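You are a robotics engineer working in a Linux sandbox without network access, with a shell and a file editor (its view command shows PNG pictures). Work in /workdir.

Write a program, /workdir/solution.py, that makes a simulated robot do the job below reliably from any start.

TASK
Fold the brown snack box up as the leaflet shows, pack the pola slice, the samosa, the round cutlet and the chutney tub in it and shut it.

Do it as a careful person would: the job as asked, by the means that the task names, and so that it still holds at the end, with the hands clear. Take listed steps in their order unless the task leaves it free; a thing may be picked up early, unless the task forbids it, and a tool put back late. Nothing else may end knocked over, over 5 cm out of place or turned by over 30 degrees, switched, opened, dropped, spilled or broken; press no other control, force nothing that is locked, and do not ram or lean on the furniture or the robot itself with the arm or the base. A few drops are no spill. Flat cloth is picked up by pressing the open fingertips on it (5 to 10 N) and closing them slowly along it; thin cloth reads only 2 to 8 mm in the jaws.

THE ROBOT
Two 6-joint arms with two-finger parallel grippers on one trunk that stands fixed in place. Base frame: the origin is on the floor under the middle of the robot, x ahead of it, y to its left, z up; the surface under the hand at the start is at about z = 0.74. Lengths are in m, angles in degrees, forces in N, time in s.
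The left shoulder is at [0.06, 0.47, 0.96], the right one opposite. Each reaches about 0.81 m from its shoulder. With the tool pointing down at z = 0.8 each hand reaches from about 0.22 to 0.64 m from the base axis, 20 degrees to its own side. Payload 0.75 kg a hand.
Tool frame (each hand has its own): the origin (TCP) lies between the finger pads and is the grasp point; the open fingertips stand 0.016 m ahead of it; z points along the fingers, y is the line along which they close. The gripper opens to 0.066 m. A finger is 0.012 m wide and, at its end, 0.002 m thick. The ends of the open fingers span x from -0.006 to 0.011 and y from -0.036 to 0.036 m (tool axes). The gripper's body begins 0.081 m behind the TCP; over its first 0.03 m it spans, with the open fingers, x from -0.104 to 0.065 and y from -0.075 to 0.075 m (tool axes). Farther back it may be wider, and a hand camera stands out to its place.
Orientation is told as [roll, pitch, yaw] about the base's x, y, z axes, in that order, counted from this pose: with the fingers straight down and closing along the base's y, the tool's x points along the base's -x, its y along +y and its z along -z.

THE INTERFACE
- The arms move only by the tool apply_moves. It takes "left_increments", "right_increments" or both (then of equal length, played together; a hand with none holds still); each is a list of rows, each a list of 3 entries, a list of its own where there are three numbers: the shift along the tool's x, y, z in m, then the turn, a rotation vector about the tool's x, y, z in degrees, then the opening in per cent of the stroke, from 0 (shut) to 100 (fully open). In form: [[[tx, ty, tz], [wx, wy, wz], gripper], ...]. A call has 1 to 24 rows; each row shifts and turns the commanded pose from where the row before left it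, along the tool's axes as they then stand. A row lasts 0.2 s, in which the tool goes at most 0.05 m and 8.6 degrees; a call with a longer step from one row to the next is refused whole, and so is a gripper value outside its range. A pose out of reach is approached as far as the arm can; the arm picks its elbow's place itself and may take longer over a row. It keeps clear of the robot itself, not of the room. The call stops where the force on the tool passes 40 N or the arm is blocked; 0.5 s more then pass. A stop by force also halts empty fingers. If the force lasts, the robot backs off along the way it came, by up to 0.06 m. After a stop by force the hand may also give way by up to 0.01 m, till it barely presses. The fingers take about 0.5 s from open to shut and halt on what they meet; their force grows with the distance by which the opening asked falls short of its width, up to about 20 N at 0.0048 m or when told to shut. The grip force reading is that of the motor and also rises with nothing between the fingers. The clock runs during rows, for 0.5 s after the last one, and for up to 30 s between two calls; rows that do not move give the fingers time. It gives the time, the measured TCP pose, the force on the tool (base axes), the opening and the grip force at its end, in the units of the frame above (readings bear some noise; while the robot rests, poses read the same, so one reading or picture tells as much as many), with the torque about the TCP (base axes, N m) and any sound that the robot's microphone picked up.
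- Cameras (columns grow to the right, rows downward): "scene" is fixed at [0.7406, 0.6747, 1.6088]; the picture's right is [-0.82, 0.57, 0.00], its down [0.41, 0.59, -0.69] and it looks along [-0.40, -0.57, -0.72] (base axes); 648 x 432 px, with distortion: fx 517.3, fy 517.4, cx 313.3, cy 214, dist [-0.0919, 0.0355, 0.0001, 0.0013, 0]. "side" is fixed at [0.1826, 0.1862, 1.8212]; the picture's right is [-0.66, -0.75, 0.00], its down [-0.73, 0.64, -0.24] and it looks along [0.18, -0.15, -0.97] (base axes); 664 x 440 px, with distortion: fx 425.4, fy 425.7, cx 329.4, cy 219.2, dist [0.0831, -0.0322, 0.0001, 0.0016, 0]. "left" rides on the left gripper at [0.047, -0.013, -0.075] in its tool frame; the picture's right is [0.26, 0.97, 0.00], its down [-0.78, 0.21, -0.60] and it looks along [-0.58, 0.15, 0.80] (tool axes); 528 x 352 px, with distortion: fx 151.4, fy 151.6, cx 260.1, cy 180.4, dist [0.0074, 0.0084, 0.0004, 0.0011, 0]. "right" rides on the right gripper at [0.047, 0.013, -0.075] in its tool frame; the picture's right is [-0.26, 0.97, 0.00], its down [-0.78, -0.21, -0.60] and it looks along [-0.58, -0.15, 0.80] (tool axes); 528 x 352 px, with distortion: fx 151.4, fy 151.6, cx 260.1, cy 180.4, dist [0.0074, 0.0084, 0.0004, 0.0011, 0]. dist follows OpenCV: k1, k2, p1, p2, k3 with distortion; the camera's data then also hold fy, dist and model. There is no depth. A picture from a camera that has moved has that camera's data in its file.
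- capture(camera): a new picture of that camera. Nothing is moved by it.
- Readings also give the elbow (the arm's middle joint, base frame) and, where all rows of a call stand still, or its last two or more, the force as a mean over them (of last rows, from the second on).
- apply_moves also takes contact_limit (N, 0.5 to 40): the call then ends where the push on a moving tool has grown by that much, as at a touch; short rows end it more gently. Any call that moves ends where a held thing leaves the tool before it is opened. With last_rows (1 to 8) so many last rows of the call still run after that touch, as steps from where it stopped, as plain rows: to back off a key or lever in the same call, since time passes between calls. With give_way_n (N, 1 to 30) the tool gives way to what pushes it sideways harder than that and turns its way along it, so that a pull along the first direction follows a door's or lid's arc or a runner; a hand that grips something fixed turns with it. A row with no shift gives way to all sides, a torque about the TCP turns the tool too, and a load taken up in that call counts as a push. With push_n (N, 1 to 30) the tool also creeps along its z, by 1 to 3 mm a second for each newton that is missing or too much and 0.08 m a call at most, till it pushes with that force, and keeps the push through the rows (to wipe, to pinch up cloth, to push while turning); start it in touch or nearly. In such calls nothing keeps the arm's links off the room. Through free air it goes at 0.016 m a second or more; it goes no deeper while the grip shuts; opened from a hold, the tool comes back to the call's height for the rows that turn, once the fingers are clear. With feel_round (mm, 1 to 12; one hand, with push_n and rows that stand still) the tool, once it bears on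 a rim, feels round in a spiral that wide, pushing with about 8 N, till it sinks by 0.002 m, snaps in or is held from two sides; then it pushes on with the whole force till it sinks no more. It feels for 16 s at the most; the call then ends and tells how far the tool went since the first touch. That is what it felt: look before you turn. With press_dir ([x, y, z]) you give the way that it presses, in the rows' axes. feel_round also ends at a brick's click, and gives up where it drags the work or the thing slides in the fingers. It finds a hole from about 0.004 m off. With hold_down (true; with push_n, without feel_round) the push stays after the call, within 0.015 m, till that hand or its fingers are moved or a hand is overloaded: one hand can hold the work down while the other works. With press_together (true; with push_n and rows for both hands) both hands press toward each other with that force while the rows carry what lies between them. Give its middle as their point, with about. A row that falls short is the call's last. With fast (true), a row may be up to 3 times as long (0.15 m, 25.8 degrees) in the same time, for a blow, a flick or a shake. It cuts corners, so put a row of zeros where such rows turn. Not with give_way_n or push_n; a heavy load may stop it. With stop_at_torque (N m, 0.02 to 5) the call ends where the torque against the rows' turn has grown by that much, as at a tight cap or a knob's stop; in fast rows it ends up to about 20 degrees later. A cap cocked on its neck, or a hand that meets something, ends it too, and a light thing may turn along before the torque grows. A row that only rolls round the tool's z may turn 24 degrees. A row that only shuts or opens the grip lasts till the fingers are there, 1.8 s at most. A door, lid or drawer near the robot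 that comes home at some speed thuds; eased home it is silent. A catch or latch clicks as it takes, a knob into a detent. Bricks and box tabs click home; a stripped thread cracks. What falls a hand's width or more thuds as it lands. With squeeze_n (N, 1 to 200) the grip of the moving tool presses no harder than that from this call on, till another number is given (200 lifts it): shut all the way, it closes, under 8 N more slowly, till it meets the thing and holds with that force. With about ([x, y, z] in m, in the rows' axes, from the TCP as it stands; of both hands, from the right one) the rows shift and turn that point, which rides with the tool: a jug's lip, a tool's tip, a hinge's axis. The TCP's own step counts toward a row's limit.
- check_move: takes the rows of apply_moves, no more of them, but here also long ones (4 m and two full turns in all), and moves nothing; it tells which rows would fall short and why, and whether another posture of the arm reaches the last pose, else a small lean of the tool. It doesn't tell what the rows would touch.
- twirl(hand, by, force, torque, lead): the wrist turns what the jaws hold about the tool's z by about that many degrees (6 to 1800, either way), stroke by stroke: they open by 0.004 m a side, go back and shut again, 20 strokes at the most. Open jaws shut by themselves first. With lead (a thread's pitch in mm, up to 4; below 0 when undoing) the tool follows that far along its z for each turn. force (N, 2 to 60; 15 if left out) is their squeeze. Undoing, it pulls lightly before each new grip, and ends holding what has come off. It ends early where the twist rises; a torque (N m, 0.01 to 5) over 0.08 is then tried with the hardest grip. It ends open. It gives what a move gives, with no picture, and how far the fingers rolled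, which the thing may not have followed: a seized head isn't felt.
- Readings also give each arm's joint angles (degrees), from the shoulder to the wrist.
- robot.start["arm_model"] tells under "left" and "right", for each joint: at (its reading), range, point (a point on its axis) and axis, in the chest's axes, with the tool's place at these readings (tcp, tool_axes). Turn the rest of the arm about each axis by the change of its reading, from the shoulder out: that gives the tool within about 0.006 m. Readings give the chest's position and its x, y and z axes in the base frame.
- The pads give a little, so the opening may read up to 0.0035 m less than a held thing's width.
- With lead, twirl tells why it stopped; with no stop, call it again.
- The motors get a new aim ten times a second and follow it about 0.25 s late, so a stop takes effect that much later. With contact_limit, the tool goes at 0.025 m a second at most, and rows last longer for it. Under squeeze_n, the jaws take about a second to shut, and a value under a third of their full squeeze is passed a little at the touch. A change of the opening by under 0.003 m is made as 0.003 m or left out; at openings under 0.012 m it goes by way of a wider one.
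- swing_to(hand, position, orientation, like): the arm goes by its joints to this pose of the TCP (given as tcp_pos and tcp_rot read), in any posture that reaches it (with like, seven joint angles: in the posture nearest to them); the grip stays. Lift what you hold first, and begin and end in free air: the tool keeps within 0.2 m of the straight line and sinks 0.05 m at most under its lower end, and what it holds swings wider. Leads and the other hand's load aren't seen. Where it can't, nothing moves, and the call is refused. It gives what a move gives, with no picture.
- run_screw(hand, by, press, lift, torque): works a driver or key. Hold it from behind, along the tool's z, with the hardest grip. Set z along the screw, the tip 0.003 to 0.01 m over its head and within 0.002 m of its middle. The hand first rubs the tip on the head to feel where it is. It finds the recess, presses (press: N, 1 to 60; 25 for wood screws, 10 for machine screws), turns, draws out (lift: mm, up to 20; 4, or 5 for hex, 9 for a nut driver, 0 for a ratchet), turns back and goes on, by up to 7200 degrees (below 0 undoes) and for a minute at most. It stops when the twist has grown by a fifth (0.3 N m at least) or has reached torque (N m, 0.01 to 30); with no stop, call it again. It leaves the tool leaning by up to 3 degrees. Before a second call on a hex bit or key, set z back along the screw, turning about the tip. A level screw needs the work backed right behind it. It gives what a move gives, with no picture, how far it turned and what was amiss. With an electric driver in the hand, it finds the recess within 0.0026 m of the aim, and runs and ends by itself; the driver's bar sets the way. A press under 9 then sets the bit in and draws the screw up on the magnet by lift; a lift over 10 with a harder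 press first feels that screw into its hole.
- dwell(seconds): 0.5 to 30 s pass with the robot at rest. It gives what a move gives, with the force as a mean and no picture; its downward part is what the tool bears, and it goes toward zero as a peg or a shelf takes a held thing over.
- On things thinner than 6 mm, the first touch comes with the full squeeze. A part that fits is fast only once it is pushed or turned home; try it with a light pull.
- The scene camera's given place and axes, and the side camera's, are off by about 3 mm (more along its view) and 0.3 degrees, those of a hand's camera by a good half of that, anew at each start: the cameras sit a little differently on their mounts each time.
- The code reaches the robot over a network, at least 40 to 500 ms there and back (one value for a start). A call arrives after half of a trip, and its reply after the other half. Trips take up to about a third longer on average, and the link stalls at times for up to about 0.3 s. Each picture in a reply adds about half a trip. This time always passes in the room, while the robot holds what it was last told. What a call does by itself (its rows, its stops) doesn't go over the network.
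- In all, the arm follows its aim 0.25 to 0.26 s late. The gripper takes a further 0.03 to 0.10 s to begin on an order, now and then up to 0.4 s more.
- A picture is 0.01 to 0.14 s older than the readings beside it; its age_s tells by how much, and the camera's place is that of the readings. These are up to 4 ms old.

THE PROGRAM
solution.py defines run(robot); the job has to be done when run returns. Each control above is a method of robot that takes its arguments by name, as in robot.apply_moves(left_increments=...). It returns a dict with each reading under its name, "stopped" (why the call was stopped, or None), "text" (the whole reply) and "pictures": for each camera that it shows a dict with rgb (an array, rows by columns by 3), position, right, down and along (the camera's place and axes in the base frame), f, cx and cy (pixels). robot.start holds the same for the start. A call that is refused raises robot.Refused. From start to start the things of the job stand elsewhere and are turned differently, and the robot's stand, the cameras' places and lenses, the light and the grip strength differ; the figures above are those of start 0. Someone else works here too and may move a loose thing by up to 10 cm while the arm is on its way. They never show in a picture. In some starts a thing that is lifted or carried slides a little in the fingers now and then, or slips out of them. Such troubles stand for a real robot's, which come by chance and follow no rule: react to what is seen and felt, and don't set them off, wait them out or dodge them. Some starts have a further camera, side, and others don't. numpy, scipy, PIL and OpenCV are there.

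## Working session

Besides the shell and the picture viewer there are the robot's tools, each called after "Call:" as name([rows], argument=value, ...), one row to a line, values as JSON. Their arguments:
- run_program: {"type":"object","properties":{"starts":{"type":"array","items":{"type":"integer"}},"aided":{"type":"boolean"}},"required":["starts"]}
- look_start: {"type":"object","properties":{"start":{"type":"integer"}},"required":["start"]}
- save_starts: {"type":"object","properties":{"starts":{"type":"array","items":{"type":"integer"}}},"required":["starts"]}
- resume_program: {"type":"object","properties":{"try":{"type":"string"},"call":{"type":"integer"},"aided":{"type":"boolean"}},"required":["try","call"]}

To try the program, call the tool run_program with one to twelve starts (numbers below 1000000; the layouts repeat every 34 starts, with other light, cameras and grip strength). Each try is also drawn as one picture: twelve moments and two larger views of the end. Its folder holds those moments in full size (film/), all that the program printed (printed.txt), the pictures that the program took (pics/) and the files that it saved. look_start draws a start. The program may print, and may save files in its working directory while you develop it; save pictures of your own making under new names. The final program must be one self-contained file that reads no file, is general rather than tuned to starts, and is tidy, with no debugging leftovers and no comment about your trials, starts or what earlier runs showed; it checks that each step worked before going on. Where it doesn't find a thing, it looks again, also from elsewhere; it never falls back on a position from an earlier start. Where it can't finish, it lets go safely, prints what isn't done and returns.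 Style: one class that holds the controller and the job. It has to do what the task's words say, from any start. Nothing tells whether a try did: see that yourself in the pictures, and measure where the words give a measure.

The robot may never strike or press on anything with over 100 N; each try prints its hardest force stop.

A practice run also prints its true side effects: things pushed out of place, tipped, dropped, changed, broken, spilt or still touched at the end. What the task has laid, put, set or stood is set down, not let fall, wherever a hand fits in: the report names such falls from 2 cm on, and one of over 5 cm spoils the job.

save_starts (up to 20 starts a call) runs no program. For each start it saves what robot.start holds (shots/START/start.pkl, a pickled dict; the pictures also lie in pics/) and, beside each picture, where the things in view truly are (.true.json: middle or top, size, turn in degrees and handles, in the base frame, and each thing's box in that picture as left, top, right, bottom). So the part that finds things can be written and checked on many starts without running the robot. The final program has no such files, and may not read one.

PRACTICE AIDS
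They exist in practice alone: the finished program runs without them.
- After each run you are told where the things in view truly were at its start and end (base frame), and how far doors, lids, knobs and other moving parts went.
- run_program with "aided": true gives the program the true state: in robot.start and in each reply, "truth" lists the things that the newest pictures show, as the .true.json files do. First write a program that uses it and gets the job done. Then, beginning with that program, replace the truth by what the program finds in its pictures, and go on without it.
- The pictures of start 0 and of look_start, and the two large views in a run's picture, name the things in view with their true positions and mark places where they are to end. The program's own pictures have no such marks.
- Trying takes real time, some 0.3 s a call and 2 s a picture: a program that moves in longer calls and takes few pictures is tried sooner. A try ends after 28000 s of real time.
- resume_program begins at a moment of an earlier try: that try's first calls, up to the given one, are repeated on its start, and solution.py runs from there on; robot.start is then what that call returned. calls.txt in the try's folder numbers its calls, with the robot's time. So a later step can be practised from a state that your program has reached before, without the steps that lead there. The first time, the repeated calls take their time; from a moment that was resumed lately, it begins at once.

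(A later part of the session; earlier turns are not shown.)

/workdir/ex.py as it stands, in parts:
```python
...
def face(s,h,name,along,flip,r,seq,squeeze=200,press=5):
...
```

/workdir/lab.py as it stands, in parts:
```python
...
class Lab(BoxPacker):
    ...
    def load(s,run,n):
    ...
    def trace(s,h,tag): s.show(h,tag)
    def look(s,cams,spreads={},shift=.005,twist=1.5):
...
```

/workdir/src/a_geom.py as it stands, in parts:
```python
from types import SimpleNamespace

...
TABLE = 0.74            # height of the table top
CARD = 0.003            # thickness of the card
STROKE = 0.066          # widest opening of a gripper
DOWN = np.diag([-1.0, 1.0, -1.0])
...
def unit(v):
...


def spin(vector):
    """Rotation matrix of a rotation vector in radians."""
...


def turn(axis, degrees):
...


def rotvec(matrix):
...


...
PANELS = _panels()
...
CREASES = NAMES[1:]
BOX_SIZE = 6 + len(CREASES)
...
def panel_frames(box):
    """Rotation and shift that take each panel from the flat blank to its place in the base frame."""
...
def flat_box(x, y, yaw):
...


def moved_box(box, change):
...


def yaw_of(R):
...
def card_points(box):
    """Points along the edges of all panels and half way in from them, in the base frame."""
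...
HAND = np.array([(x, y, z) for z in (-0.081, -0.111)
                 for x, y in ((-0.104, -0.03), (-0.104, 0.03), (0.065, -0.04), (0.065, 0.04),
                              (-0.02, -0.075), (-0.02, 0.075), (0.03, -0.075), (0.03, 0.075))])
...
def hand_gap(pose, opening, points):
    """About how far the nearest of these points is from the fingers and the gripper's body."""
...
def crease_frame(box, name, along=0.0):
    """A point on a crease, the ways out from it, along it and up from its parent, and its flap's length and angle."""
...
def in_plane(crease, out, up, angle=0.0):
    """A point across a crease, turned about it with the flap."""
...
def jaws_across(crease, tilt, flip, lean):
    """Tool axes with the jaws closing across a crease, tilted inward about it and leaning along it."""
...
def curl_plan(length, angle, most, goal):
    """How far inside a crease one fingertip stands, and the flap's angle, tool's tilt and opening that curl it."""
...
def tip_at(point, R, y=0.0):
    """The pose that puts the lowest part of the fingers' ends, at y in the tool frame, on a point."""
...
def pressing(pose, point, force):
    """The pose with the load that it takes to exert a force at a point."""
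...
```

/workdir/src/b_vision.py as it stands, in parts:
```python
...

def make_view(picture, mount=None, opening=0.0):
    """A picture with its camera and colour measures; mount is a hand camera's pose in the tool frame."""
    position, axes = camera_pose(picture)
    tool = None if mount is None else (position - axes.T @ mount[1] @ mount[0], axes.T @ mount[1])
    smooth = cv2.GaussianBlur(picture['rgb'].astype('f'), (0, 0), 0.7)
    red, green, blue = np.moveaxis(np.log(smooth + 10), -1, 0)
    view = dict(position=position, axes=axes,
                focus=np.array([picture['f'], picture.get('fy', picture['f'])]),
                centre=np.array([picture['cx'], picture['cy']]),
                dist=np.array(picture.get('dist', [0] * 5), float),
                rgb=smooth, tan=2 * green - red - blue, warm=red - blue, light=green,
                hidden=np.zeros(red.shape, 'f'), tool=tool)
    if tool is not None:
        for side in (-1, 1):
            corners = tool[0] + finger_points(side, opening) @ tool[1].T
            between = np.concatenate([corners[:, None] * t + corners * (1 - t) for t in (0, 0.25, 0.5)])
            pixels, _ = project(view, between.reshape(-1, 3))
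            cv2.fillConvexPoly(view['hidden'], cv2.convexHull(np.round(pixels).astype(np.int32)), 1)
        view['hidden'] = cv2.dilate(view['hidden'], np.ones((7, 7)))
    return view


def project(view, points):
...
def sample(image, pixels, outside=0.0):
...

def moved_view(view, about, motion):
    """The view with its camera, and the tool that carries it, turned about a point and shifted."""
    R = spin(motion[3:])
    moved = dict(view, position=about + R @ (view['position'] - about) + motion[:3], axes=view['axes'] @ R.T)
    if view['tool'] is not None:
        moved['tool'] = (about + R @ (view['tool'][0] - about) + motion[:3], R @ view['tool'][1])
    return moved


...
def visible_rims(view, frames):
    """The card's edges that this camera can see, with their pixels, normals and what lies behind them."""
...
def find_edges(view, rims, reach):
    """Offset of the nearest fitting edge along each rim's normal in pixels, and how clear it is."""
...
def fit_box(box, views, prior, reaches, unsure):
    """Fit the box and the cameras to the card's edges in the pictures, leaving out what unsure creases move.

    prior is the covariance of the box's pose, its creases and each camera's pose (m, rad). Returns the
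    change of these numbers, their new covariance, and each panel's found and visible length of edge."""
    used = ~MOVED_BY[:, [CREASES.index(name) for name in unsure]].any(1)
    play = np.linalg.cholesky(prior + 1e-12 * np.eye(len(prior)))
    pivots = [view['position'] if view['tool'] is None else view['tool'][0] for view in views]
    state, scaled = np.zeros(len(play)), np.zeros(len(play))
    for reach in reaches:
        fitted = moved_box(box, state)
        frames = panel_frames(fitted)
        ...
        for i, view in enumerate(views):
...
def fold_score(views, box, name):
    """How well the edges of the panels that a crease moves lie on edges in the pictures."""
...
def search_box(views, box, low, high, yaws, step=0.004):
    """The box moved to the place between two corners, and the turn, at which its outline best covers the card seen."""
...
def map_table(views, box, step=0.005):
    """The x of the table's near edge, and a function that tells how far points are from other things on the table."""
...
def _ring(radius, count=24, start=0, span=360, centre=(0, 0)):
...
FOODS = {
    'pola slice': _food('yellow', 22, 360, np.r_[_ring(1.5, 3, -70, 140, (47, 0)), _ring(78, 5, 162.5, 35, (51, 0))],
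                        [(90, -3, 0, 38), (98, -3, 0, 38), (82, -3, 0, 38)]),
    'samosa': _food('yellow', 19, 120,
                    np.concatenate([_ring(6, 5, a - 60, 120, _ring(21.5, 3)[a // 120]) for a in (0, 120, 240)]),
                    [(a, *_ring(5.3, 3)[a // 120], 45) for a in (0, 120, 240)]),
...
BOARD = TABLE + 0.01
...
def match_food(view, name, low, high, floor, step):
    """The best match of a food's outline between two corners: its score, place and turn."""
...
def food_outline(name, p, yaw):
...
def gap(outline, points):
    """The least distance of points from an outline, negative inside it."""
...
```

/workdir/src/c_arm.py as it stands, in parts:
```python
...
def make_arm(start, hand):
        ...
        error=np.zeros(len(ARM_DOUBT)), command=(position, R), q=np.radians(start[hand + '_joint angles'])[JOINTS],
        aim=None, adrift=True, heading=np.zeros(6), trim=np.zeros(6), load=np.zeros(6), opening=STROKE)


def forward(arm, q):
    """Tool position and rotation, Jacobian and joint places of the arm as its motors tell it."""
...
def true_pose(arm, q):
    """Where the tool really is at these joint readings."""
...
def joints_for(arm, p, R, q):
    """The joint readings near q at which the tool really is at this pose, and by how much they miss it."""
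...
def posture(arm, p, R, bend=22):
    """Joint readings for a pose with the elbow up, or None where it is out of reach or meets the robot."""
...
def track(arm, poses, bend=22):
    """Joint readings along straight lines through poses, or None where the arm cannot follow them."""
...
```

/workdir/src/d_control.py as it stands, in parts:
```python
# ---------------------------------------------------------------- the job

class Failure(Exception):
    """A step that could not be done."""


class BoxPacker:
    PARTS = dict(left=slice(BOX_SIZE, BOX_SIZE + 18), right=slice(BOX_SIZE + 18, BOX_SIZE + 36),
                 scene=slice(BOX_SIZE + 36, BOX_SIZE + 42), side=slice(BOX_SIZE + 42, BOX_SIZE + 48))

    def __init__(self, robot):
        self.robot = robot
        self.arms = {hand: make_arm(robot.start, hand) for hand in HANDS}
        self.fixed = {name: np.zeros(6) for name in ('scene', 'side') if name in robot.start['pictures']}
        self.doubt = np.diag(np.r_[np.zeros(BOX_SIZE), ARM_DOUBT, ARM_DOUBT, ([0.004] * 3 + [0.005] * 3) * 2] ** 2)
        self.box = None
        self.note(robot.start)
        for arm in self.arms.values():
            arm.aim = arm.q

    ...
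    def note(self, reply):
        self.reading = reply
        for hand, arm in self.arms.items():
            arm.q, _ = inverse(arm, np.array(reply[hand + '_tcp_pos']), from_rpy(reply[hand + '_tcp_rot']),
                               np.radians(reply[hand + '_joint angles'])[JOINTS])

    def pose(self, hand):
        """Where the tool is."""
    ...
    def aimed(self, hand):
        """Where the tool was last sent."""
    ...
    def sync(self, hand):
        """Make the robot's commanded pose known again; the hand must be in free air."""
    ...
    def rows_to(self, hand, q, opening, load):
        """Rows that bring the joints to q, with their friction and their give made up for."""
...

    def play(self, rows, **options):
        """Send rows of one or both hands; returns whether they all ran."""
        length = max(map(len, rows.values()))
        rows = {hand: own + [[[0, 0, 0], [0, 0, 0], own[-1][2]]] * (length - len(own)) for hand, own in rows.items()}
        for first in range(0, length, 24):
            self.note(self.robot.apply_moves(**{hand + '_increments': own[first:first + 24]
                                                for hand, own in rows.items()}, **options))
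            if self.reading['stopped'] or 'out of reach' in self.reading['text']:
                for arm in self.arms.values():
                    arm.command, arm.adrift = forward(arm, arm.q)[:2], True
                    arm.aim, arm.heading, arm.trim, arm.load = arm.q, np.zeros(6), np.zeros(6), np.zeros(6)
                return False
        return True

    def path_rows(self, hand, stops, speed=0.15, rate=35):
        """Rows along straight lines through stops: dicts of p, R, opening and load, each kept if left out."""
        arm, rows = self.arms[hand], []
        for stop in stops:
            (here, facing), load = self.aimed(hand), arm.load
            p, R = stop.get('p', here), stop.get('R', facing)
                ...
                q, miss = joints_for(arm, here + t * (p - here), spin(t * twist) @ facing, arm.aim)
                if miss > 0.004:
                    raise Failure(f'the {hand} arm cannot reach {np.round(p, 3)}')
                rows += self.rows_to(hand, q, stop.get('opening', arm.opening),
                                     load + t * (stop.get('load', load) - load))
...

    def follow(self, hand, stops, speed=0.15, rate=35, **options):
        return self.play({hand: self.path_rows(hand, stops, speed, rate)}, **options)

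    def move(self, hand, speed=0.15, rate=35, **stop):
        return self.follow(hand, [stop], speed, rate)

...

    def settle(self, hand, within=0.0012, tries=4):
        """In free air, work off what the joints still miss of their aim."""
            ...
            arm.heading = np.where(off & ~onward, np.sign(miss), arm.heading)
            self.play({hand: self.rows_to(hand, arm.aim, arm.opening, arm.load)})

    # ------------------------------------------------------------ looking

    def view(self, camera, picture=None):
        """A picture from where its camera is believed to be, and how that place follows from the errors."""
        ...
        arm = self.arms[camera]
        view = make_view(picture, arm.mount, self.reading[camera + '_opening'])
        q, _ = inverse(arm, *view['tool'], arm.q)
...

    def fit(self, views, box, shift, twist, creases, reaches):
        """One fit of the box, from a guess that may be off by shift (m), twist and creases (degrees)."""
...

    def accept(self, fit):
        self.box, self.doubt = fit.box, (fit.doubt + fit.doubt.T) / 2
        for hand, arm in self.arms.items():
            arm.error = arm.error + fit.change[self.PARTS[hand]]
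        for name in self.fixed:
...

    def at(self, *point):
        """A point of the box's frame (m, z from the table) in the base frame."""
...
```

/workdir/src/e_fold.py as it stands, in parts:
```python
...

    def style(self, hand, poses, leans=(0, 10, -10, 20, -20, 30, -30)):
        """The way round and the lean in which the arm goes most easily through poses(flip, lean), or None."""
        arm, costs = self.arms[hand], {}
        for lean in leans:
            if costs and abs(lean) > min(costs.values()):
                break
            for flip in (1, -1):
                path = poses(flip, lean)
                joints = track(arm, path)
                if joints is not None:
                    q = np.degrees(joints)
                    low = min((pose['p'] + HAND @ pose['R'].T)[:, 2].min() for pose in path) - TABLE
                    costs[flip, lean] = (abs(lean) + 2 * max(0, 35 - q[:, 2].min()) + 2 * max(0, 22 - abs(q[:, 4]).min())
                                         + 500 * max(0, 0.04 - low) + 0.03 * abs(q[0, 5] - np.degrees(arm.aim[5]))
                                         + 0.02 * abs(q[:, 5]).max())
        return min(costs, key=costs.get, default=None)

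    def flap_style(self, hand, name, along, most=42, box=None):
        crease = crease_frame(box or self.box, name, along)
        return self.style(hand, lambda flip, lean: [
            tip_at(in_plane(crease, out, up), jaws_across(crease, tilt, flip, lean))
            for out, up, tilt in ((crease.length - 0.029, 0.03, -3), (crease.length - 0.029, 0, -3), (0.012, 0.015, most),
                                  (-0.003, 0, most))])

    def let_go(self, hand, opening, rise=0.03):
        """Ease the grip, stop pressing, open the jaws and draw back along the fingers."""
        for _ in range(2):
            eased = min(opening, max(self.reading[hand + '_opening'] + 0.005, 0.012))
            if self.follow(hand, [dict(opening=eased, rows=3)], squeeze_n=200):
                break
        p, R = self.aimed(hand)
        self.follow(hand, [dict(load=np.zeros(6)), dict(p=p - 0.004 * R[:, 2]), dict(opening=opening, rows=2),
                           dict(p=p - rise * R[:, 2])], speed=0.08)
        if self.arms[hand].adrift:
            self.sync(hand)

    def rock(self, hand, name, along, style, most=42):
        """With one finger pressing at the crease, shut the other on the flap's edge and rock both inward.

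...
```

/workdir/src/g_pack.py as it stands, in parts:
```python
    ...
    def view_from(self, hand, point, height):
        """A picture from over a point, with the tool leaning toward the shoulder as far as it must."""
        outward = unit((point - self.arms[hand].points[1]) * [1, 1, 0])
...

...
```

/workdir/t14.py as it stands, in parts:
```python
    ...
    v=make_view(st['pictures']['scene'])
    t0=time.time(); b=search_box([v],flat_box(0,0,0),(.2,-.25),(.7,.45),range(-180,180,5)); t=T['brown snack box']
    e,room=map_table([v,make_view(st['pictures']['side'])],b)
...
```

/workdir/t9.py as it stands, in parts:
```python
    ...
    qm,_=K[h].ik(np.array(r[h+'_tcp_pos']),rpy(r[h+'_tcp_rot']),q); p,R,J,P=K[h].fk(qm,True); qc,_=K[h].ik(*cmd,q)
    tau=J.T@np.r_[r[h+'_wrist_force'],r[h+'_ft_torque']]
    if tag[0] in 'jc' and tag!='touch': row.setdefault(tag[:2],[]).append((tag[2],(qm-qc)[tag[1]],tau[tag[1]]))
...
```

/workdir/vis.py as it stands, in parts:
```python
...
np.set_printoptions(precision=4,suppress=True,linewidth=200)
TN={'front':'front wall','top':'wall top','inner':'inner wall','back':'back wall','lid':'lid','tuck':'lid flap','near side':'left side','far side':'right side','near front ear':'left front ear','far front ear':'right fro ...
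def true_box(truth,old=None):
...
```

View /workdir/v/a.png

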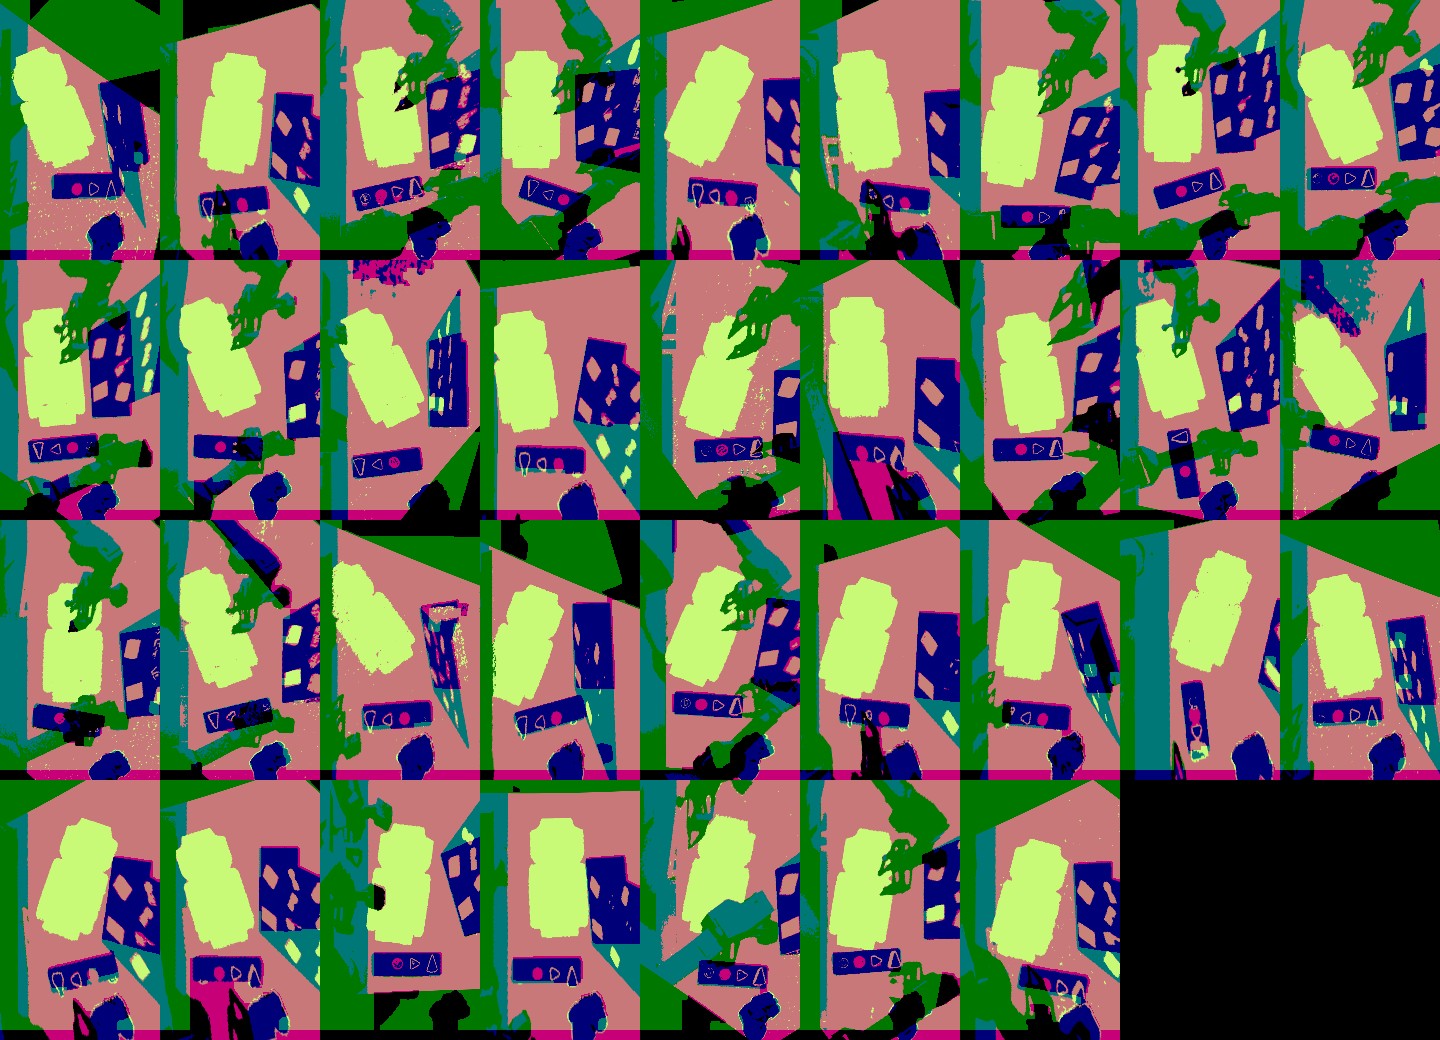

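```bash
cd /workdir; python3 - <<'E'
s=open('src/d_control.py').read()
s=s.replace('''        self.box = None
        self.note(robot.start)
''','''        self.box = self.table_edge = self.room = None
        self.unsure = {}            # crease -> the folds that it may have by now
        self.packed = {}            # food -> its outline in the box's frame
        self.note(robot.start)
''')
s=s.replace('''        """Send rows of one or both hands; returns whether they all ran."""
        length = max(map(len, rows.values()))
        rows = {hand: own + [[[0, 0, 0], [0, 0, 0], own[-1][2]]] * (length - len(own)) for hand, own in rows.items()}
        for first in range(0, length, 24):
            self.note(self.robot.apply_moves(**{hand + '_increments': own[first:first + 24]
                                                for hand, own in rows.items()}, **options))
            if self.reading['stopped'] or 'out of reach' in self.reading['text']:
                for arm in self.arms.values():
                    arm.command, arm.adrift = forward(arm, arm.q)[:2], True
                    arm.aim, arm.heading, arm.trim, arm.load = arm.q, np.zeros(6), np.zeros(6), np.zeros(6)
                return False
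        return True
''','''        for first in range(0, len(rows), 24):
            self.note(self.robot.apply_moves(**{hand + '_increments': rows[first:first + 24]}, **options))
            if self.reading['stopped'] or 'out of reach' in self.reading['text']:
                self.drop_commands()
                raise Failure(f'the {hand} arm was stopped')

    def drop_commands(self):
        """After a stop the robot goes on from where the tools are."""
        for hand, arm in self.arms.items():
            arm.command, arm.adrift, arm.opening = forward(arm, arm.q)[:2], True, self.reading[hand + '_opening']
            arm.aim, arm.heading, arm.trim, arm.load = arm.q, np.zeros(6), np.zeros(6), np.zeros(6)
''').replace("def play(self, rows, **options):","def play(self, hand, rows, **options):")
s=s.replace("""        return self.play({hand: self.path_rows(hand, stops, speed, rate)}, **options)""","""        self.play(hand, self.path_rows(hand, stops, speed, rate), **options)""")
s=s.replace("""                if miss > 0.004:
                    raise Failure""","""                if miss > 0.004:
                    vars(arm).update(before)
                    raise Failure""").replace("""        arm, rows = self.arms[hand], []
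        for stop in stops:""","""        arm, rows = self.arms[hand], []
        before = dict(vars(arm))
        for stop in stops:""")
a=s.index("    def move(self"); b=s.index("    def settle(")
s=s[:a]+'''    def headroom(self, p, least):
        """The height at which a tool over p is clear of the card and of all else that lies on the table."""
        if self.box is None:
            return TABLE + least
        card = card_points(self.box)
        off = np.maximum(np.linalg.norm(card[:, :2] - p[:2], axis=1) - 0.08, 0)
        return max(TABLE + least, (card[:, 2] - off).max() + 0.033)

    def above(self, hand, p, R, least):
        """The point over p that has headroom, drawn toward the shoulder as far as the reach demands."""
        arm = self.arms[hand]
        high = np.r_[p[:2], max(p[2], self.headroom(p, least))]
        for _ in range(12):
            if high[0] < 0.3 or posture(arm, high, R, 12) is not None:
                break
            high = high + 0.005 * unit((arm.points[1] - high) * [1, 1, 0])
        return high

    def travel(self, hand, p, R, opening=None, least=0.085, level=False):
        """Go to a pose by the joints, over the top of everything; level keeps a load flat."""
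        arm = self.arms[hand]
        goal = posture(arm, self.above(hand, p, R, least), R, 8)
        if goal is None:
            raise Failure(f'the {hand} arm cannot reach {np.round(p, 3)}')
        if hand != OTHER[hand] and not self.arms[OTHER[hand]].load.any() and abs(p[1]) < 0.4:
            self.park(OTHER[hand])
        here, facing = self.aimed(hand)
        rows = self.path_rows(hand, [dict(p=self.above(hand, here, facing, least), load=np.zeros(6))])
        if arm.adrift:
            self.play(hand, rows)
            self.sync(hand)
            rows = []
        start = arm.aim
        count = int(np.degrees(abs(goal - start) / [4.5, 5, 6, 7, 7, 8]).max()) + 1
        for t in np.arange(1, count + 1) / count:
            q = start + t * (goal - start)
            point, axes = true_pose(arm, q)
            point[2] = max(point[2], self.headroom(point, least))
            upright = spin(np.cross(axes @ unit(facing[2] + t * (R[2] - facing[2])), Z)) @ axes
            for wish in [upright] * level + [axes]:
                raised, miss = joints_for(arm, point, wish, q)
                if miss < 0.01:
                    q = raised
                    break
            rows += self.rows_to(hand, q, arm.opening if opening is None else opening, np.zeros(6))
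        self.play(hand, rows)
        if np.linalg.norm(self.aimed(hand)[0] - p) > 0.001:
            self.follow(hand, [dict(p=p, R=R)])

    def park(self, hand):
        """Take a hand out of the other one's way and out of the cameras' sight of the box."""
        if np.linalg.norm(self.pose(hand)[0] - PARKED[hand]) > 0.03:
            self.travel(hand, PARKED[hand], DOWN, STROKE, 0.12)

'''.replace("hand != OTHER[hand] and ","")+s[b:]
s=s.replace("self.play({hand: self.rows_to(hand, arm.aim, arm.opening, arm.load)})","self.play(hand, self.rows_to(hand, arm.aim, arm.opening, arm.load))")
s=s.replace('''    # ------------------------------------------------------------ looking
''','''    def style(self, hand, poses, leans=(0, 10, -10, 20, -20, 30, -30)):
        """The way round and the lean in which the arm goes most easily through poses(flip, lean), or None."""
        arm, costs = self.arms[hand], {}
        for lean in leans:
            if costs and abs(lean) > min(costs.values()):
                break
            for flip in (1, -1):
                path = poses(flip, lean)
                joints = track(arm, path)
                if joints is not None:
                    q = np.degrees(joints)
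                    low = min((pose['p'] + HAND @ pose['R'].T)[:, 2].min() for pose in path) - TABLE
                    costs[flip, lean] = (abs(lean) + 2 * max(0, 35 - q[:, 2].min()) + 2 * max(0, 22 - abs(q[:, 4]).min())
                                         + 500 * max(0, 0.04 - low) + 0.03 * abs(q[0, 5] - np.degrees(arm.aim[5]))
                                         + 0.02 * abs(q[:, 5]).max())
        return min(costs, key=costs.get, default=None)

    def let_go(self, hand, opening, rise=0.03):
        """Ease the grip, stop pressing, open the jaws and draw back along the fingers."""
        eased = min(opening, max(self.reading[hand + '_opening'] + 0.005, 0.012))
        p, R = self.aimed(hand)
        self.follow(hand, [dict(opening=eased, rows=3), dict(load=np.zeros(6)), dict(p=p - 0.004 * R[:, 2]),
                           dict(opening=opening, rows=2), dict(p=p - rise * R[:, 2])], speed=0.08, squeeze_n=200)

    def withdraw(self):
        """Let go of whatever the hands hold or press, and park them."""
        for hand in HANDS:
            for _ in range(3):
                try:
                    if np.linalg.norm(self.pose(hand)[0] - PARKED[hand]) > 0.03:
                        self.let_go(hand, min(STROKE, self.reading[hand + '_opening'] + 0.012), 0.025)
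                        self.park(hand)
                    break
                except (Failure, self.robot.Refused):
                    self.drop_commands()

    # ------------------------------------------------------------ looking
''')
a=s.index("    def fit(self"); b=s.index("    def accept(")
s=s[:a]+'''    def fit(self, views, box, shift, twist, reaches, unsure=()):
        """One fit of the box, from a guess that may be off by shift (m) and twist (degrees)."""
        creases = [3 * (abs(box[name]) > 0.5 and name not in unsure) for name in CREASES]
        loose = np.r_[shift, shift, 0, 0, 0, np.radians([twist] + creases), np.zeros(len(self.doubt) - BOX_SIZE)]
        doubt = self.doubt + np.diag(loose ** 2)
        follows = np.vstack([np.eye(BOX_SIZE, len(doubt))] + [view['follows'] for view in views])
        jitter = np.concatenate([[1e-6] * BOX_SIZE] + [[0.0002] * 3 + [0.0003] * 3 if view['tool'] is None
                                                       else [0.0007] * 3 + [0.003] * 3 for view in views])
        prior = follows @ doubt @ follows.T + np.diag(jitter ** 2)
        state, posterior, support = fit_box(box, views, prior, reaches, unsure)
        gain = np.linalg.solve(prior, follows @ doubt).T
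        change = gain @ state
        found, visible = np.sum(list(support.values()), 0)
        seen = [moved_view(view, pivot(view), motion) for view, motion in zip(views, state[BOX_SIZE:].reshape(-1, 6))]
        return SimpleNamespace(box=moved_box(box, change), change=change, support=support, views=seen, found=found,
                               doubt=doubt - gain @ (prior - posterior) @ gain.T, share=found / max(visible, 60))

'''+s[b:]
s=s.replace('''        self.box, self.doubt = fit.box, (fit.doubt + fit.doubt.T) / 2
''','''        self.box, self.doubt = fit.box, (fit.doubt + fit.doubt.T) / 2
        self.doubt[6:BOX_SIZE] = self.doubt[:, 6:BOX_SIZE] = 0
''')
s=s.replace('''    def at(self, *point):''','''    def look(self, *cameras):
        """Find the box anew and measure the creases that have been worked on; returns how far it had moved."""
        views, before = [self.view(camera) for camera in cameras], self.box
        fit = self.fit(views, before, 0.006, 2, (16, 12, 8, 5, 3, 3), self.unsure)
        if fit.share < 0.7:
            views += [self.view(camera) for camera in self.fixed if camera not in cameras]
            guesses = [before] + [search_box(some, before, before['p'] - 0.15, before['p'] + 0.15,
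                                             yaw_of(before['R']) + np.arange(-40, 41, 4))
                                  for some in (views, views[-len(self.fixed):])]
            fit = max((self.fit(views, guess, 0.012, 4, (20, 16, 12, 8, 5, 3, 3), self.unsure) for guess in guesses),
                      key=lambda fit: fit.share)
        self.check(fit)
        if fit.share < 0.45:
            raise Failure('the box is not to be made out')
        if self.unsure:
            box = dict(fit.box)
            for name in sorted(self.unsure, key=CREASES.index):
                box.update(max(self.unsure[name], key=lambda folds: fold_score(fit.views, dict(box, **folds), name)))
            fit = self.fit(views, box, 0.004, 1.5, (5, 3, 3))
        self.accept(fit)
        self.unsure = {}
        return np.linalg.norm(self.box['p'] - before['p']) + 0.1 * np.linalg.norm(rotvec(self.box['R'] @ before['R'].T))

    def may_be(self, name, low, high, step=3):
        """Have the next look measure a crease between these angles."""
        self.unsure[name] = [{name: angle} for angle in np.arange(low, high + 1, step)]

    def approach(self, hand, pose, opening=STROKE):
        """Hover at a pose and look from there; what was planned holds only if the box is still about where it was."""
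        self.travel(hand, pose['p'], pose['R'], opening)
        if self.look(hand) > 0.025:
            raise Failure('the box has moved')

    def view_from(self, hand, point, height, yaw=0, roll=0):
        """A picture from over a point, with the tool leaning and drawn toward the shoulder as far as it must."""
        outward = unit((point - self.arms[hand].points[1]) * [1, 1, 0])
        heading = turn(outward, roll) @ turn(Z, np.degrees(np.arctan2(outward[1], outward[0])) + yaw) @ DOWN
        for lean, short in [(lean, 0) for lean in (0, 10, 20, 30)] + [(35, 0.02 * n) for n in range(12)]:
            R = turn(np.cross(outward, Z), lean) @ heading
            p = point - short * outward - height * R[:, 2]
            p[2] = max(p[2], self.headroom(p, 0.085))
            if posture(self.arms[hand], p, R, 25) is not None:
                break
        self.travel(hand, p, R, STROKE)

    def at(self, *point):'''.replace("A picture from over a point","Go over a point to look at it"))
s=s.rstrip('\n')+'''

    # ------------------------------------------------------------ the work place

    def survey(self):
        """Find the blank, learn from it how the arms truly stand, and map the table."""
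        for hand in HANDS:
            self.sync(hand)
            self.park(hand)
        views = [self.view(camera) for camera in self.fixed]
        self.find_blank(views)
        for hand, middle in (('right', -0.13), ('left', 0.02)):
            for height, yaw, roll in ((0.16, 0, 0), (0.12, -65, 15), (0.12, 60, -15), (0.1, -25, -5)):
                self.view_from(hand, self.at(0, middle, 0), height, yaw, roll)
                picture, doubt = self.robot.capture(camera=hand)['pictures'][hand], self.doubt
                self.accept(self.fit([self.view(hand, picture)], self.box, 0, 0, (25, 25, 25, 16, 16, 12, 8, 5, 3)))
                self.doubt = doubt
                fit = self.fit([self.view(hand, picture)], self.box, 0, 0, (8, 5, 3, 3))
                self.check(fit)
                if fit.share < 0.55:
                    raise Failure('the blank is not to be made out')
                self.accept(fit)
                views += fit.views
        self.table_edge, self.room = map_table(views, self.box)

    def find_blank(self, views):
        for _ in range(2):
            guess = search_box(views, flat_box(0, 0, 0), (0.2, -0.3), (0.75, 0.5), range(-180, 180, 4))
            fit = self.fit(views, guess, 0.01, 3, (8, 8, 5, 3, 3))
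            self.check(fit)
            if fit.share > 0.5:
                return self.accept(fit)
            self.view_from('left', np.array([0.4, 0.15, TABLE]), 0.28)
            views = [self.view(camera) for camera in ('left', *self.fixed)]
        raise Failure('the blank is not to be seen')

    def place_box(self, stage):
        """Slide the box, unless it already lies well, to where the hands reach the points of a stage of the work."""
        nearest, support, reaches = STAGES[stage]
        outline = (card_points(self.box)[::4] - self.box['p']) @ self.box['R']

        def cost(places, yaw):
            points = places[:, None] + outline @ turn(Z, yaw).T
            crowded = 0.02 - self.room(points) - np.minimum(points[..., 2] - TABLE, 0.02) * (points[..., 1] < places[:, 1:2])
            return (10 * np.maximum(crowded.max(1), 0)
                    + 5 * np.maximum(max(nearest, self.table_edge + support) - places[:, 0], 0)
                    + sum(np.maximum(np.linalg.norm((places + turn(Z, yaw) @ [x, y, 0] - self.arms[hand].points[1])[:, :2],
                                                    axis=1) - most, 0) for hand, x, y, most in reaches))

        for _ in range(3):
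            here, yaw = self.box['p'], yaw_of(self.box['R'])
            places = np.array([(x, y, here[2]) for x in np.arange(0.3, 0.56, 0.005) for y in np.arange(-0.06, 0.36, 0.005)])
            costs = cost(places, 0)
            snug = np.max([cost(places + step, 0) for step in (0.006 * X, -0.006 * X, 0.008 * Y, -0.008 * Y)], 0)
            best = np.argmin(costs + 0.3 * snug + 0.01 * np.linalg.norm(places - here, axis=1))
            self.trace('left', f'place {stage} {places[best]} {costs[best]:.3f} now {cost(here[None], yaw)[0]:.3f}')
            if abs(yaw) < 7 and cost(here[None], yaw)[0] < costs[best] + 0.015:
                return
            self.shift_box(places[best])

    def shift_box(self, place):
        """Take a standing wall by its faces and slide the box to another place, square to the table."""
        def grip(share, flip, lean, height=0.022):
            box = dict(self.box, p=self.box['p'] + share * (place - self.box['p']),
                       R=turn(Z, (1 - share) * yaw_of(self.box['R'])))
            crease = crease_frame(box, name, along)
            out = -0.003 if name == 'front' else min(height, 0.035) / np.tan(np.radians(box[name]))
            return tip_at(in_plane(crease, out, height), jaws_across(crease, 0, flip, lean))

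        for hand, name, along in (('left', 'near side', 0), ('left', 'far side', 0), ('left', 'far side', -0.06),
                                  ('left', 'near side', 0.06), ('right', 'front', 0), ('right', 'near side', -0.05)):
            style = self.box[name] > 75 and self.style(hand, lambda *style: [
                grip(0, *style, 0.07), grip(0, *style), grip(0.5, *style), grip(1, *style), grip(1, *style, 0.07)],
                (0, 10, -10, 20, -20))
            if style:
                break
        else:
            raise Failure('no wall of the box is within reach')
        self.approach(hand, grip(0, *style, 0.07), 0.05)
        self.follow(hand, [grip(0, *style, 0.055), grip(0, *style), dict(opening=0, rows=4)], speed=0.08, squeeze_n=12)
        self.trace(hand, f'grip {name} {along} {style}')
        if self.reading[hand + '_opening'] > 0.001:
            self.follow(hand, [grip(share, *style) for share in (0.25, 0.5, 0.75, 1)] + [dict(rows=2)], speed=0.08, rate=15)
            self.box.update(p=place, R=np.eye(3))
        self.let_go(hand, 0.04, 0.05)
        self.look(hand)

'''
s=s.replace('''# ---------------------------------------------------------------- the job
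''','''# ---------------------------------------------------------------- the job

OTHER = dict(left='right', right='left')
PARKED = dict(left=np.array([0.3, 0.6, 1.0]), right=np.array([0.3, -0.45, 1.0]))

# For each stage: the least x of the box's middle, how far that must be from the table's edge, and points of
# the box with the hand that works there and how far from its shoulder they may be.
STAGES = {
    'sides': (0.39, 0.105, [('left', 0.0965, -0.145, 0.585)]),
    'front': (0.38, 0.06, [('right', 0, -0.1, 0.58), ('left', 0, 0.04, 0.58)]),
    'lid': (0.385, 0.1, [('left', 0.11, 0.25, 0.54), ('right', 0, -0.01, 0.68)]),
    'packing': (0.375, 0.06, [('right', 0.04, 0.04, 0.665), ('left', 0, 0.02, 0.6)]),
}

''')
open('src/d_control.py','w').write(s)
s=open('src/b_vision.py').read()
s=s.replace('''def moved_view(''','''def pivot(view):
    return view['position'] if view['tool'] is None else view['tool'][0]


def moved_view(''').replace("[view['position'] if view['tool'] is None else view['tool'][0] for view in views]","[pivot(view) for view in views]")
open('src/b_vision.py','w').write(s)
E
python3 - <<'E'
import sys; sys.path.insert(0,'/workdir')
exec(open('/workdir/src/a_geom.py').read())
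for n in ('far side','near side','front','far wing','near wing','tuck'): print(n,PANELS[n]['axis'])
E
```

```text
far side [ 0. -1.  0.]
near side [ 0.  1. -0.]
front [-1.  0.  0.]
far wing [ 0. -1.  0.]
near wing [ 0.  1. -0.]
tuck [1. 0. 0.]
```

```bash
cd /workdir; cat > src/e_fold.py <<'E'
    # ------------------------------------------------------------ folding flaps that lie on the table

    def bearing(self, hand):
        """How hard the tool reads to press down."""
        return self.reading[hand + '_wrist_force'][2]

    def flap_way(self, name):
        """The place along a crease, the style and the most tilt with which the left hand can rock its flap, or None."""
        back = -np.sign(PANELS[name]['axis'][1]) * (-1 if 'side' in name else 0)
        for most in (42, 37, 32):
            for along in dict.fromkeys((0.0, 0.035 * back, 0.07 * back)):
                crease = crease_frame(self.box, name, along)
                style = crease.hinge[0] > self.table_edge - 0.003 and self.style('left', lambda flip, lean: [
                    tip_at(in_plane(crease, out, up), jaws_across(crease, tilt, flip, lean))
                    for out, up, tilt in ((crease.length - 0.029, 0.06, -3), (crease.length - 0.029, 0, -3),
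                                          (0.012, 0.015, most), (-0.003, 0, most))],
                    (0, 10, -10) if along != 0.07 * back else (0, 10, -10, 20, -20, 30, -30))
                if style:
                    return along, style, most
        return None

    def fold_flap(self, name, stay):
        """Rock and curl a flap until it stays at about this angle."""
        goal = stay / SET
        for _ in range(8):
            way = self.flap_way(name)
            if way is None:
                raise Failure(f'the {name} is out of reach')
            crease = crease_frame(self.box, name, way[0])
            out = max(crease.length * np.cos(np.radians(crease.angle)) - 0.029, -0.012)
            self.approach('left', tip_at(in_plane(crease, out, 0.066), jaws_across(crease, 0, *way[1])))
            angle = crease_frame(self.box, name).angle
            if angle > stay - 4:
                return
            if name == 'top':
                self.unsure[name] = [dict(top=share * total, inner=(1 - share) * total)
                                     for total in np.arange(0, 130, 4) for share in ((0.2,) if angle < 24 else (0.4, 0.6))]
            else:
                self.may_be(name, max(angle - 6, 0), min(angle + 75, 105))
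            if angle < 24:
                self.rock(name, *way, goal)
            elif self.curl(name, way[0], goal):
                goal = min(goal + 6, 172)
        raise Failure(f'the {name} does not stay up')

    def unhook(self, pose, tilt, width):
        """Open the jaws about the fingertip that stands on the card, and lift them off."""
        self.follow('left', [dict(pose(tilt + t * (20 - tilt), width + t * (STROKE - width), 12),
                                  opening=width + t * (STROKE - width)) for t in np.linspace(0, 1, 9)[1:]], squeeze_n=200)
        p, _ = self.aimed('left')
        self.follow('left', [dict(load=np.zeros(6)), dict(p=p + 0.01 * Z), dict(p=p + 0.055 * Z)], speed=0.08)
        self.trace('left', 'off')

    def rock(self, name, along, style, most, goal):
        """With one finger pressing at the crease, shut the other on the flap's edge and rock both inward.

        A low flap is held by its edge and follows; a higher one slides into the jaws."""
        hand, (flip, lean), crease = 'left', style, crease_frame(self.box, name, along)
        edge = (in_plane(crease, crease.length, -CARD / 2, crease.angle) - crease.hinge) @ crease.out
        press, least = (30, edge - 0.012) if crease.angle < 12 else (22, 0)

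        def pose(tilt, opening, force, inner=-0.002, outward=0.0):
            point = in_plane(crease, inner, CARD / 2)
            return pressing(tip_at(point, jaws_across(crease, tilt, flip, lean), -flip * opening / 2),
                            point + outward * crease.out, -force * Z)

        wide = min(STROKE, edge + 0.012)
        start = pose(-3, wide, 0, -0.007)
        self.follow(hand, [dict(start, p=start['p'] + 0.006 * Z, opening=wide)], speed=0.08)
        self.settle(hand)
        self.follow(hand, [start, dict(pose(-3, wide, 7, -0.007, 0.02), rows=2), dict(opening=edge + 0.002, rows=3),
                           dict(load=pose(-3, edge, press - 12, -0.003, 0.006)['load'], rows=2)], speed=0.03)
        force = press + np.clip(press - 12 - self.bearing(hand), -14, 8)
        self.trace(hand, f'touch {along} {style} {most} {force:.0f}')
        self.follow(hand, [dict(load=pose(-3, edge, force, -0.003, 0.006)['load'], rows=2),
                           dict(opening=least, rows=3 if least else 6)], squeeze_n=15)
        self.trace(hand, 'pinch')
        tilt = -3
        for tilts in np.linspace(tilt, most, 13)[1:].reshape(4, 3):
            width = self.reading[hand + '_opening']
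            if width < least + 0.003 * (least > 0) or (width < 0.012 and tilt + 88 > goal):
                break
            force += 0.6 * ((press if least else 16) - self.bearing(hand))
            self.follow(hand, [pose(tilt, width + 0.002, force) for tilt in tilts], rate=30)
            tilt = tilts[-1]
            self.trace(hand, f'rock {tilt:.0f} {force:.0f}')
        self.unhook(pose, tilt, self.reading[hand + '_opening'] + 0.002)

    def curl(self, name, along, goal):
        """With one finger standing well inside a raised flap, lift and push it over with the other.

        Returns whether the jaws could get as far as the goal from the flap's present angle."""
        hand, crease = 'left', crease_frame(self.box, name, along)

        def pose(flip, lean, tilt, opening, force=0.0, grip=0.0):
            return dict(pressing(tip_at(point, jaws_across(crease, tilt, flip, lean), -flip * opening / 2), point,
                                 -force * Z), opening=opening - grip)

        for most in (33, 28, 23, 18):
            inset, way = curl_plan(crease.length, crease.angle, most, goal)
            point = in_plane(crease, -inset, CARD / 2)
            style = self.style(hand, lambda *style: [pose(*style, way[0, 1], STROKE), pose(*style, *way[len(way) // 2, 1:]),
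                                                     pose(*style, *way[-1, 1:])])
            if style:
                break
        else:
            raise Failure(f'the {name} is out of reach')
        start, press = pose(*style, way[0, 1], STROKE), 25 if crease.angle < 40 else 20
        self.travel(hand, start['p'] + 0.006 * Z, start['R'], STROKE, 0.08)
        self.settle(hand)
        self.follow(hand, [start, dict(pose(*style, way[0, 1], STROKE, 16), rows=3)], speed=0.03, squeeze_n=16)
        extra = np.clip(16 - self.bearing(hand), -12, 8)
        self.trace(hand, f'anchor {inset * 1000:.0f} {style} {most} {extra:.0f}')
        self.follow(hand, [dict(pose(*style, way[0, 1], STROKE, press + extra), rows=2)])
        for part in np.array_split(way, min(4, len(way))):
            self.follow(hand, [pose(*style, tilt, width, np.interp(fold, [60, 100], [press, 20]) + extra,
                                    np.interp(fold, [50, 90], [0.004, 0.0025])) for fold, tilt, width in part], rate=25)
            extra -= max(self.bearing(hand) - 28, 0)
            self.trace(hand, f'curl {I(part[-1] * [1, 1, 1000])}')
        self.follow(hand, [dict(rows=14)])
        self.unhook(lambda *where: pose(*style, *where), *way[-1, 1:])
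        return way[-1, 0] > goal - 1

    # ------------------------------------------------------------ ears and front wall

    def fold_ear(self, name, stay):
        goal = stay / SET
        for _ in range(4):
            if self.box[name] > stay - 4:
                return
            self.turn_ear(name, goal)
            goal = min(goal + max(stay - self.box[name], 0) / SET, 172)
        raise Failure(f'the {name} does not stay in')

    def turn_ear(self, name, goal):
        """Take an ear by its faces and turn it about its upright crease to this angle and back."""
        hand, side = 'left', PANELS[name]['parent']

        def grip(fold, flip, lean, depth=0.0, force=0.0):
            crease = crease_frame(dict(self.box, **{side: 87}), name)
            down = -crease.axis * np.sign(crease.axis[2])
            across = turn(crease.axis, fold) @ crease.up
            along = turn(across, lean) @ down
            R = np.array([np.cross(flip * across, along), flip * across, along]).T
            return pressing(tip_at(in_plane(crease, 0.045, 0, fold) + depth * down, R), crease.hinge, force * down)

        style = self.style(hand, lambda *style: [grip(fold, *style) for fold in np.linspace(self.box[name], goal, 5)],
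                           (0, 6, -6, 12, -12))
        if style is None:
            raise Failure(f'the {name} is out of reach')
        self.approach(hand, grip(self.box[name], *style, -0.045), 0.04)
        angle = self.box[name]
        self.may_be(name, angle - 6, 111)
        self.follow(hand, [grip(angle, *style, -0.035), grip(angle, *style), dict(opening=0, rows=4)], speed=0.08,
                    squeeze_n=200)
        self.trace(hand, f'grip {style}')
        if self.reading[hand + '_opening'] > 0.001:
            self.follow(hand, [grip(fold, *style, 0, 4) for fold in np.linspace(angle, goal, 2 + int((goal - angle) / 8))]
                        + [dict(rows=15)], rate=45)
            self.trace(hand, f'ear {goal:.0f}')
            self.follow(hand, [grip(fold, *style, 0, 4) for fold in np.linspace(goal, goal * 0.6, 7)[1:]], rate=45)
        self.let_go(hand, 0.03, 0.05)
        self.follow(hand, [dict(opening=STROKE, rows=3)])
        self.look(hand)

    def hold_down(self, hand, y, force):
        """Press on the base with both fingers, leaning away from the other hand, and stay there."""
        def pose(flip, lean, up=0.0):
            return tip_at(self.at(0, y, CARD + up), jaws_across(crease_frame(self.box, 'near side'), 0, flip, lean))

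        style = next(style for style in ((1, 32), (1, -32), (-1, 32), (-1, -32))
                     if pose(*style)['R'][2, 0] > 0 and (pose(*style)['R'][1, 2] < 0) == (hand == 'left'))
        self.approach(hand, pose(*style, 0.07), 0.04)
        self.follow(hand, [pose(*style, 0.01)], speed=0.1)
        self.follow(hand, [pose(*style), dict(pressing(pose(*style), self.at(0, y, CARD), -force * Z), rows=3)], speed=0.04)
        self.trace(hand, 'hold')

    def lift_off(self, hand):
        p, R = self.aimed(hand)
        self.follow(hand, [dict(load=np.zeros(6), rows=2), dict(p=p - 0.03 * R[:, 2]), dict(p=p - 0.09 * R[:, 2])],
                    speed=0.1)

    def lift_front(self, goal=72, end=112):
        """Take the upright flange by its faces and pull the front wall up with it."""
        def grip(share, flip, lean, out=0.025, force=0.0):
            crease, box = crease_frame(self.box, 'front'), self.box
            wall = box['front'] + share * (goal - box['front'])
            flange = (1 - share) * (box['front'] + box['top'] + box['inner']) + share * end
            point = in_plane(crease, 0.048, 0, wall) + out * turn(crease.axis, flange) @ crease.out
            return pressing(tip_at(point, jaws_across(crease, flange - 90, flip, lean)), point,
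                            force * turn(crease.axis, wall) @ crease.up)

        hand = 'right'
        style = self.style(hand, lambda *style: [grip(0, *style, 0.07), grip(0, *style), grip(1, *style)])
        if style is None:
            raise Failure('the front wall is out of reach')
        self.approach(hand, grip(0, *style, 0.07), 0.045)
        self.may_be('front', 0, 60)
        self.follow(hand, [grip(0, *style, 0.06), grip(0, *style), dict(opening=0, rows=4)], speed=0.08, squeeze_n=200)
        self.trace(hand, f'grip {style}')
        for part in np.array_split(np.linspace(0, 1, 13)[1:], 3):
            self.follow(hand, [grip(t, *style, force=5 - 2 * t) for t in part], speed=0.06)
            self.trace(hand, f'lift {part[-1]:.2f}')
        self.follow(hand, [dict(rows=10), grip(0.75, *style), grip(0.5, *style)], speed=0.06)
        self.trace(hand, 'back')
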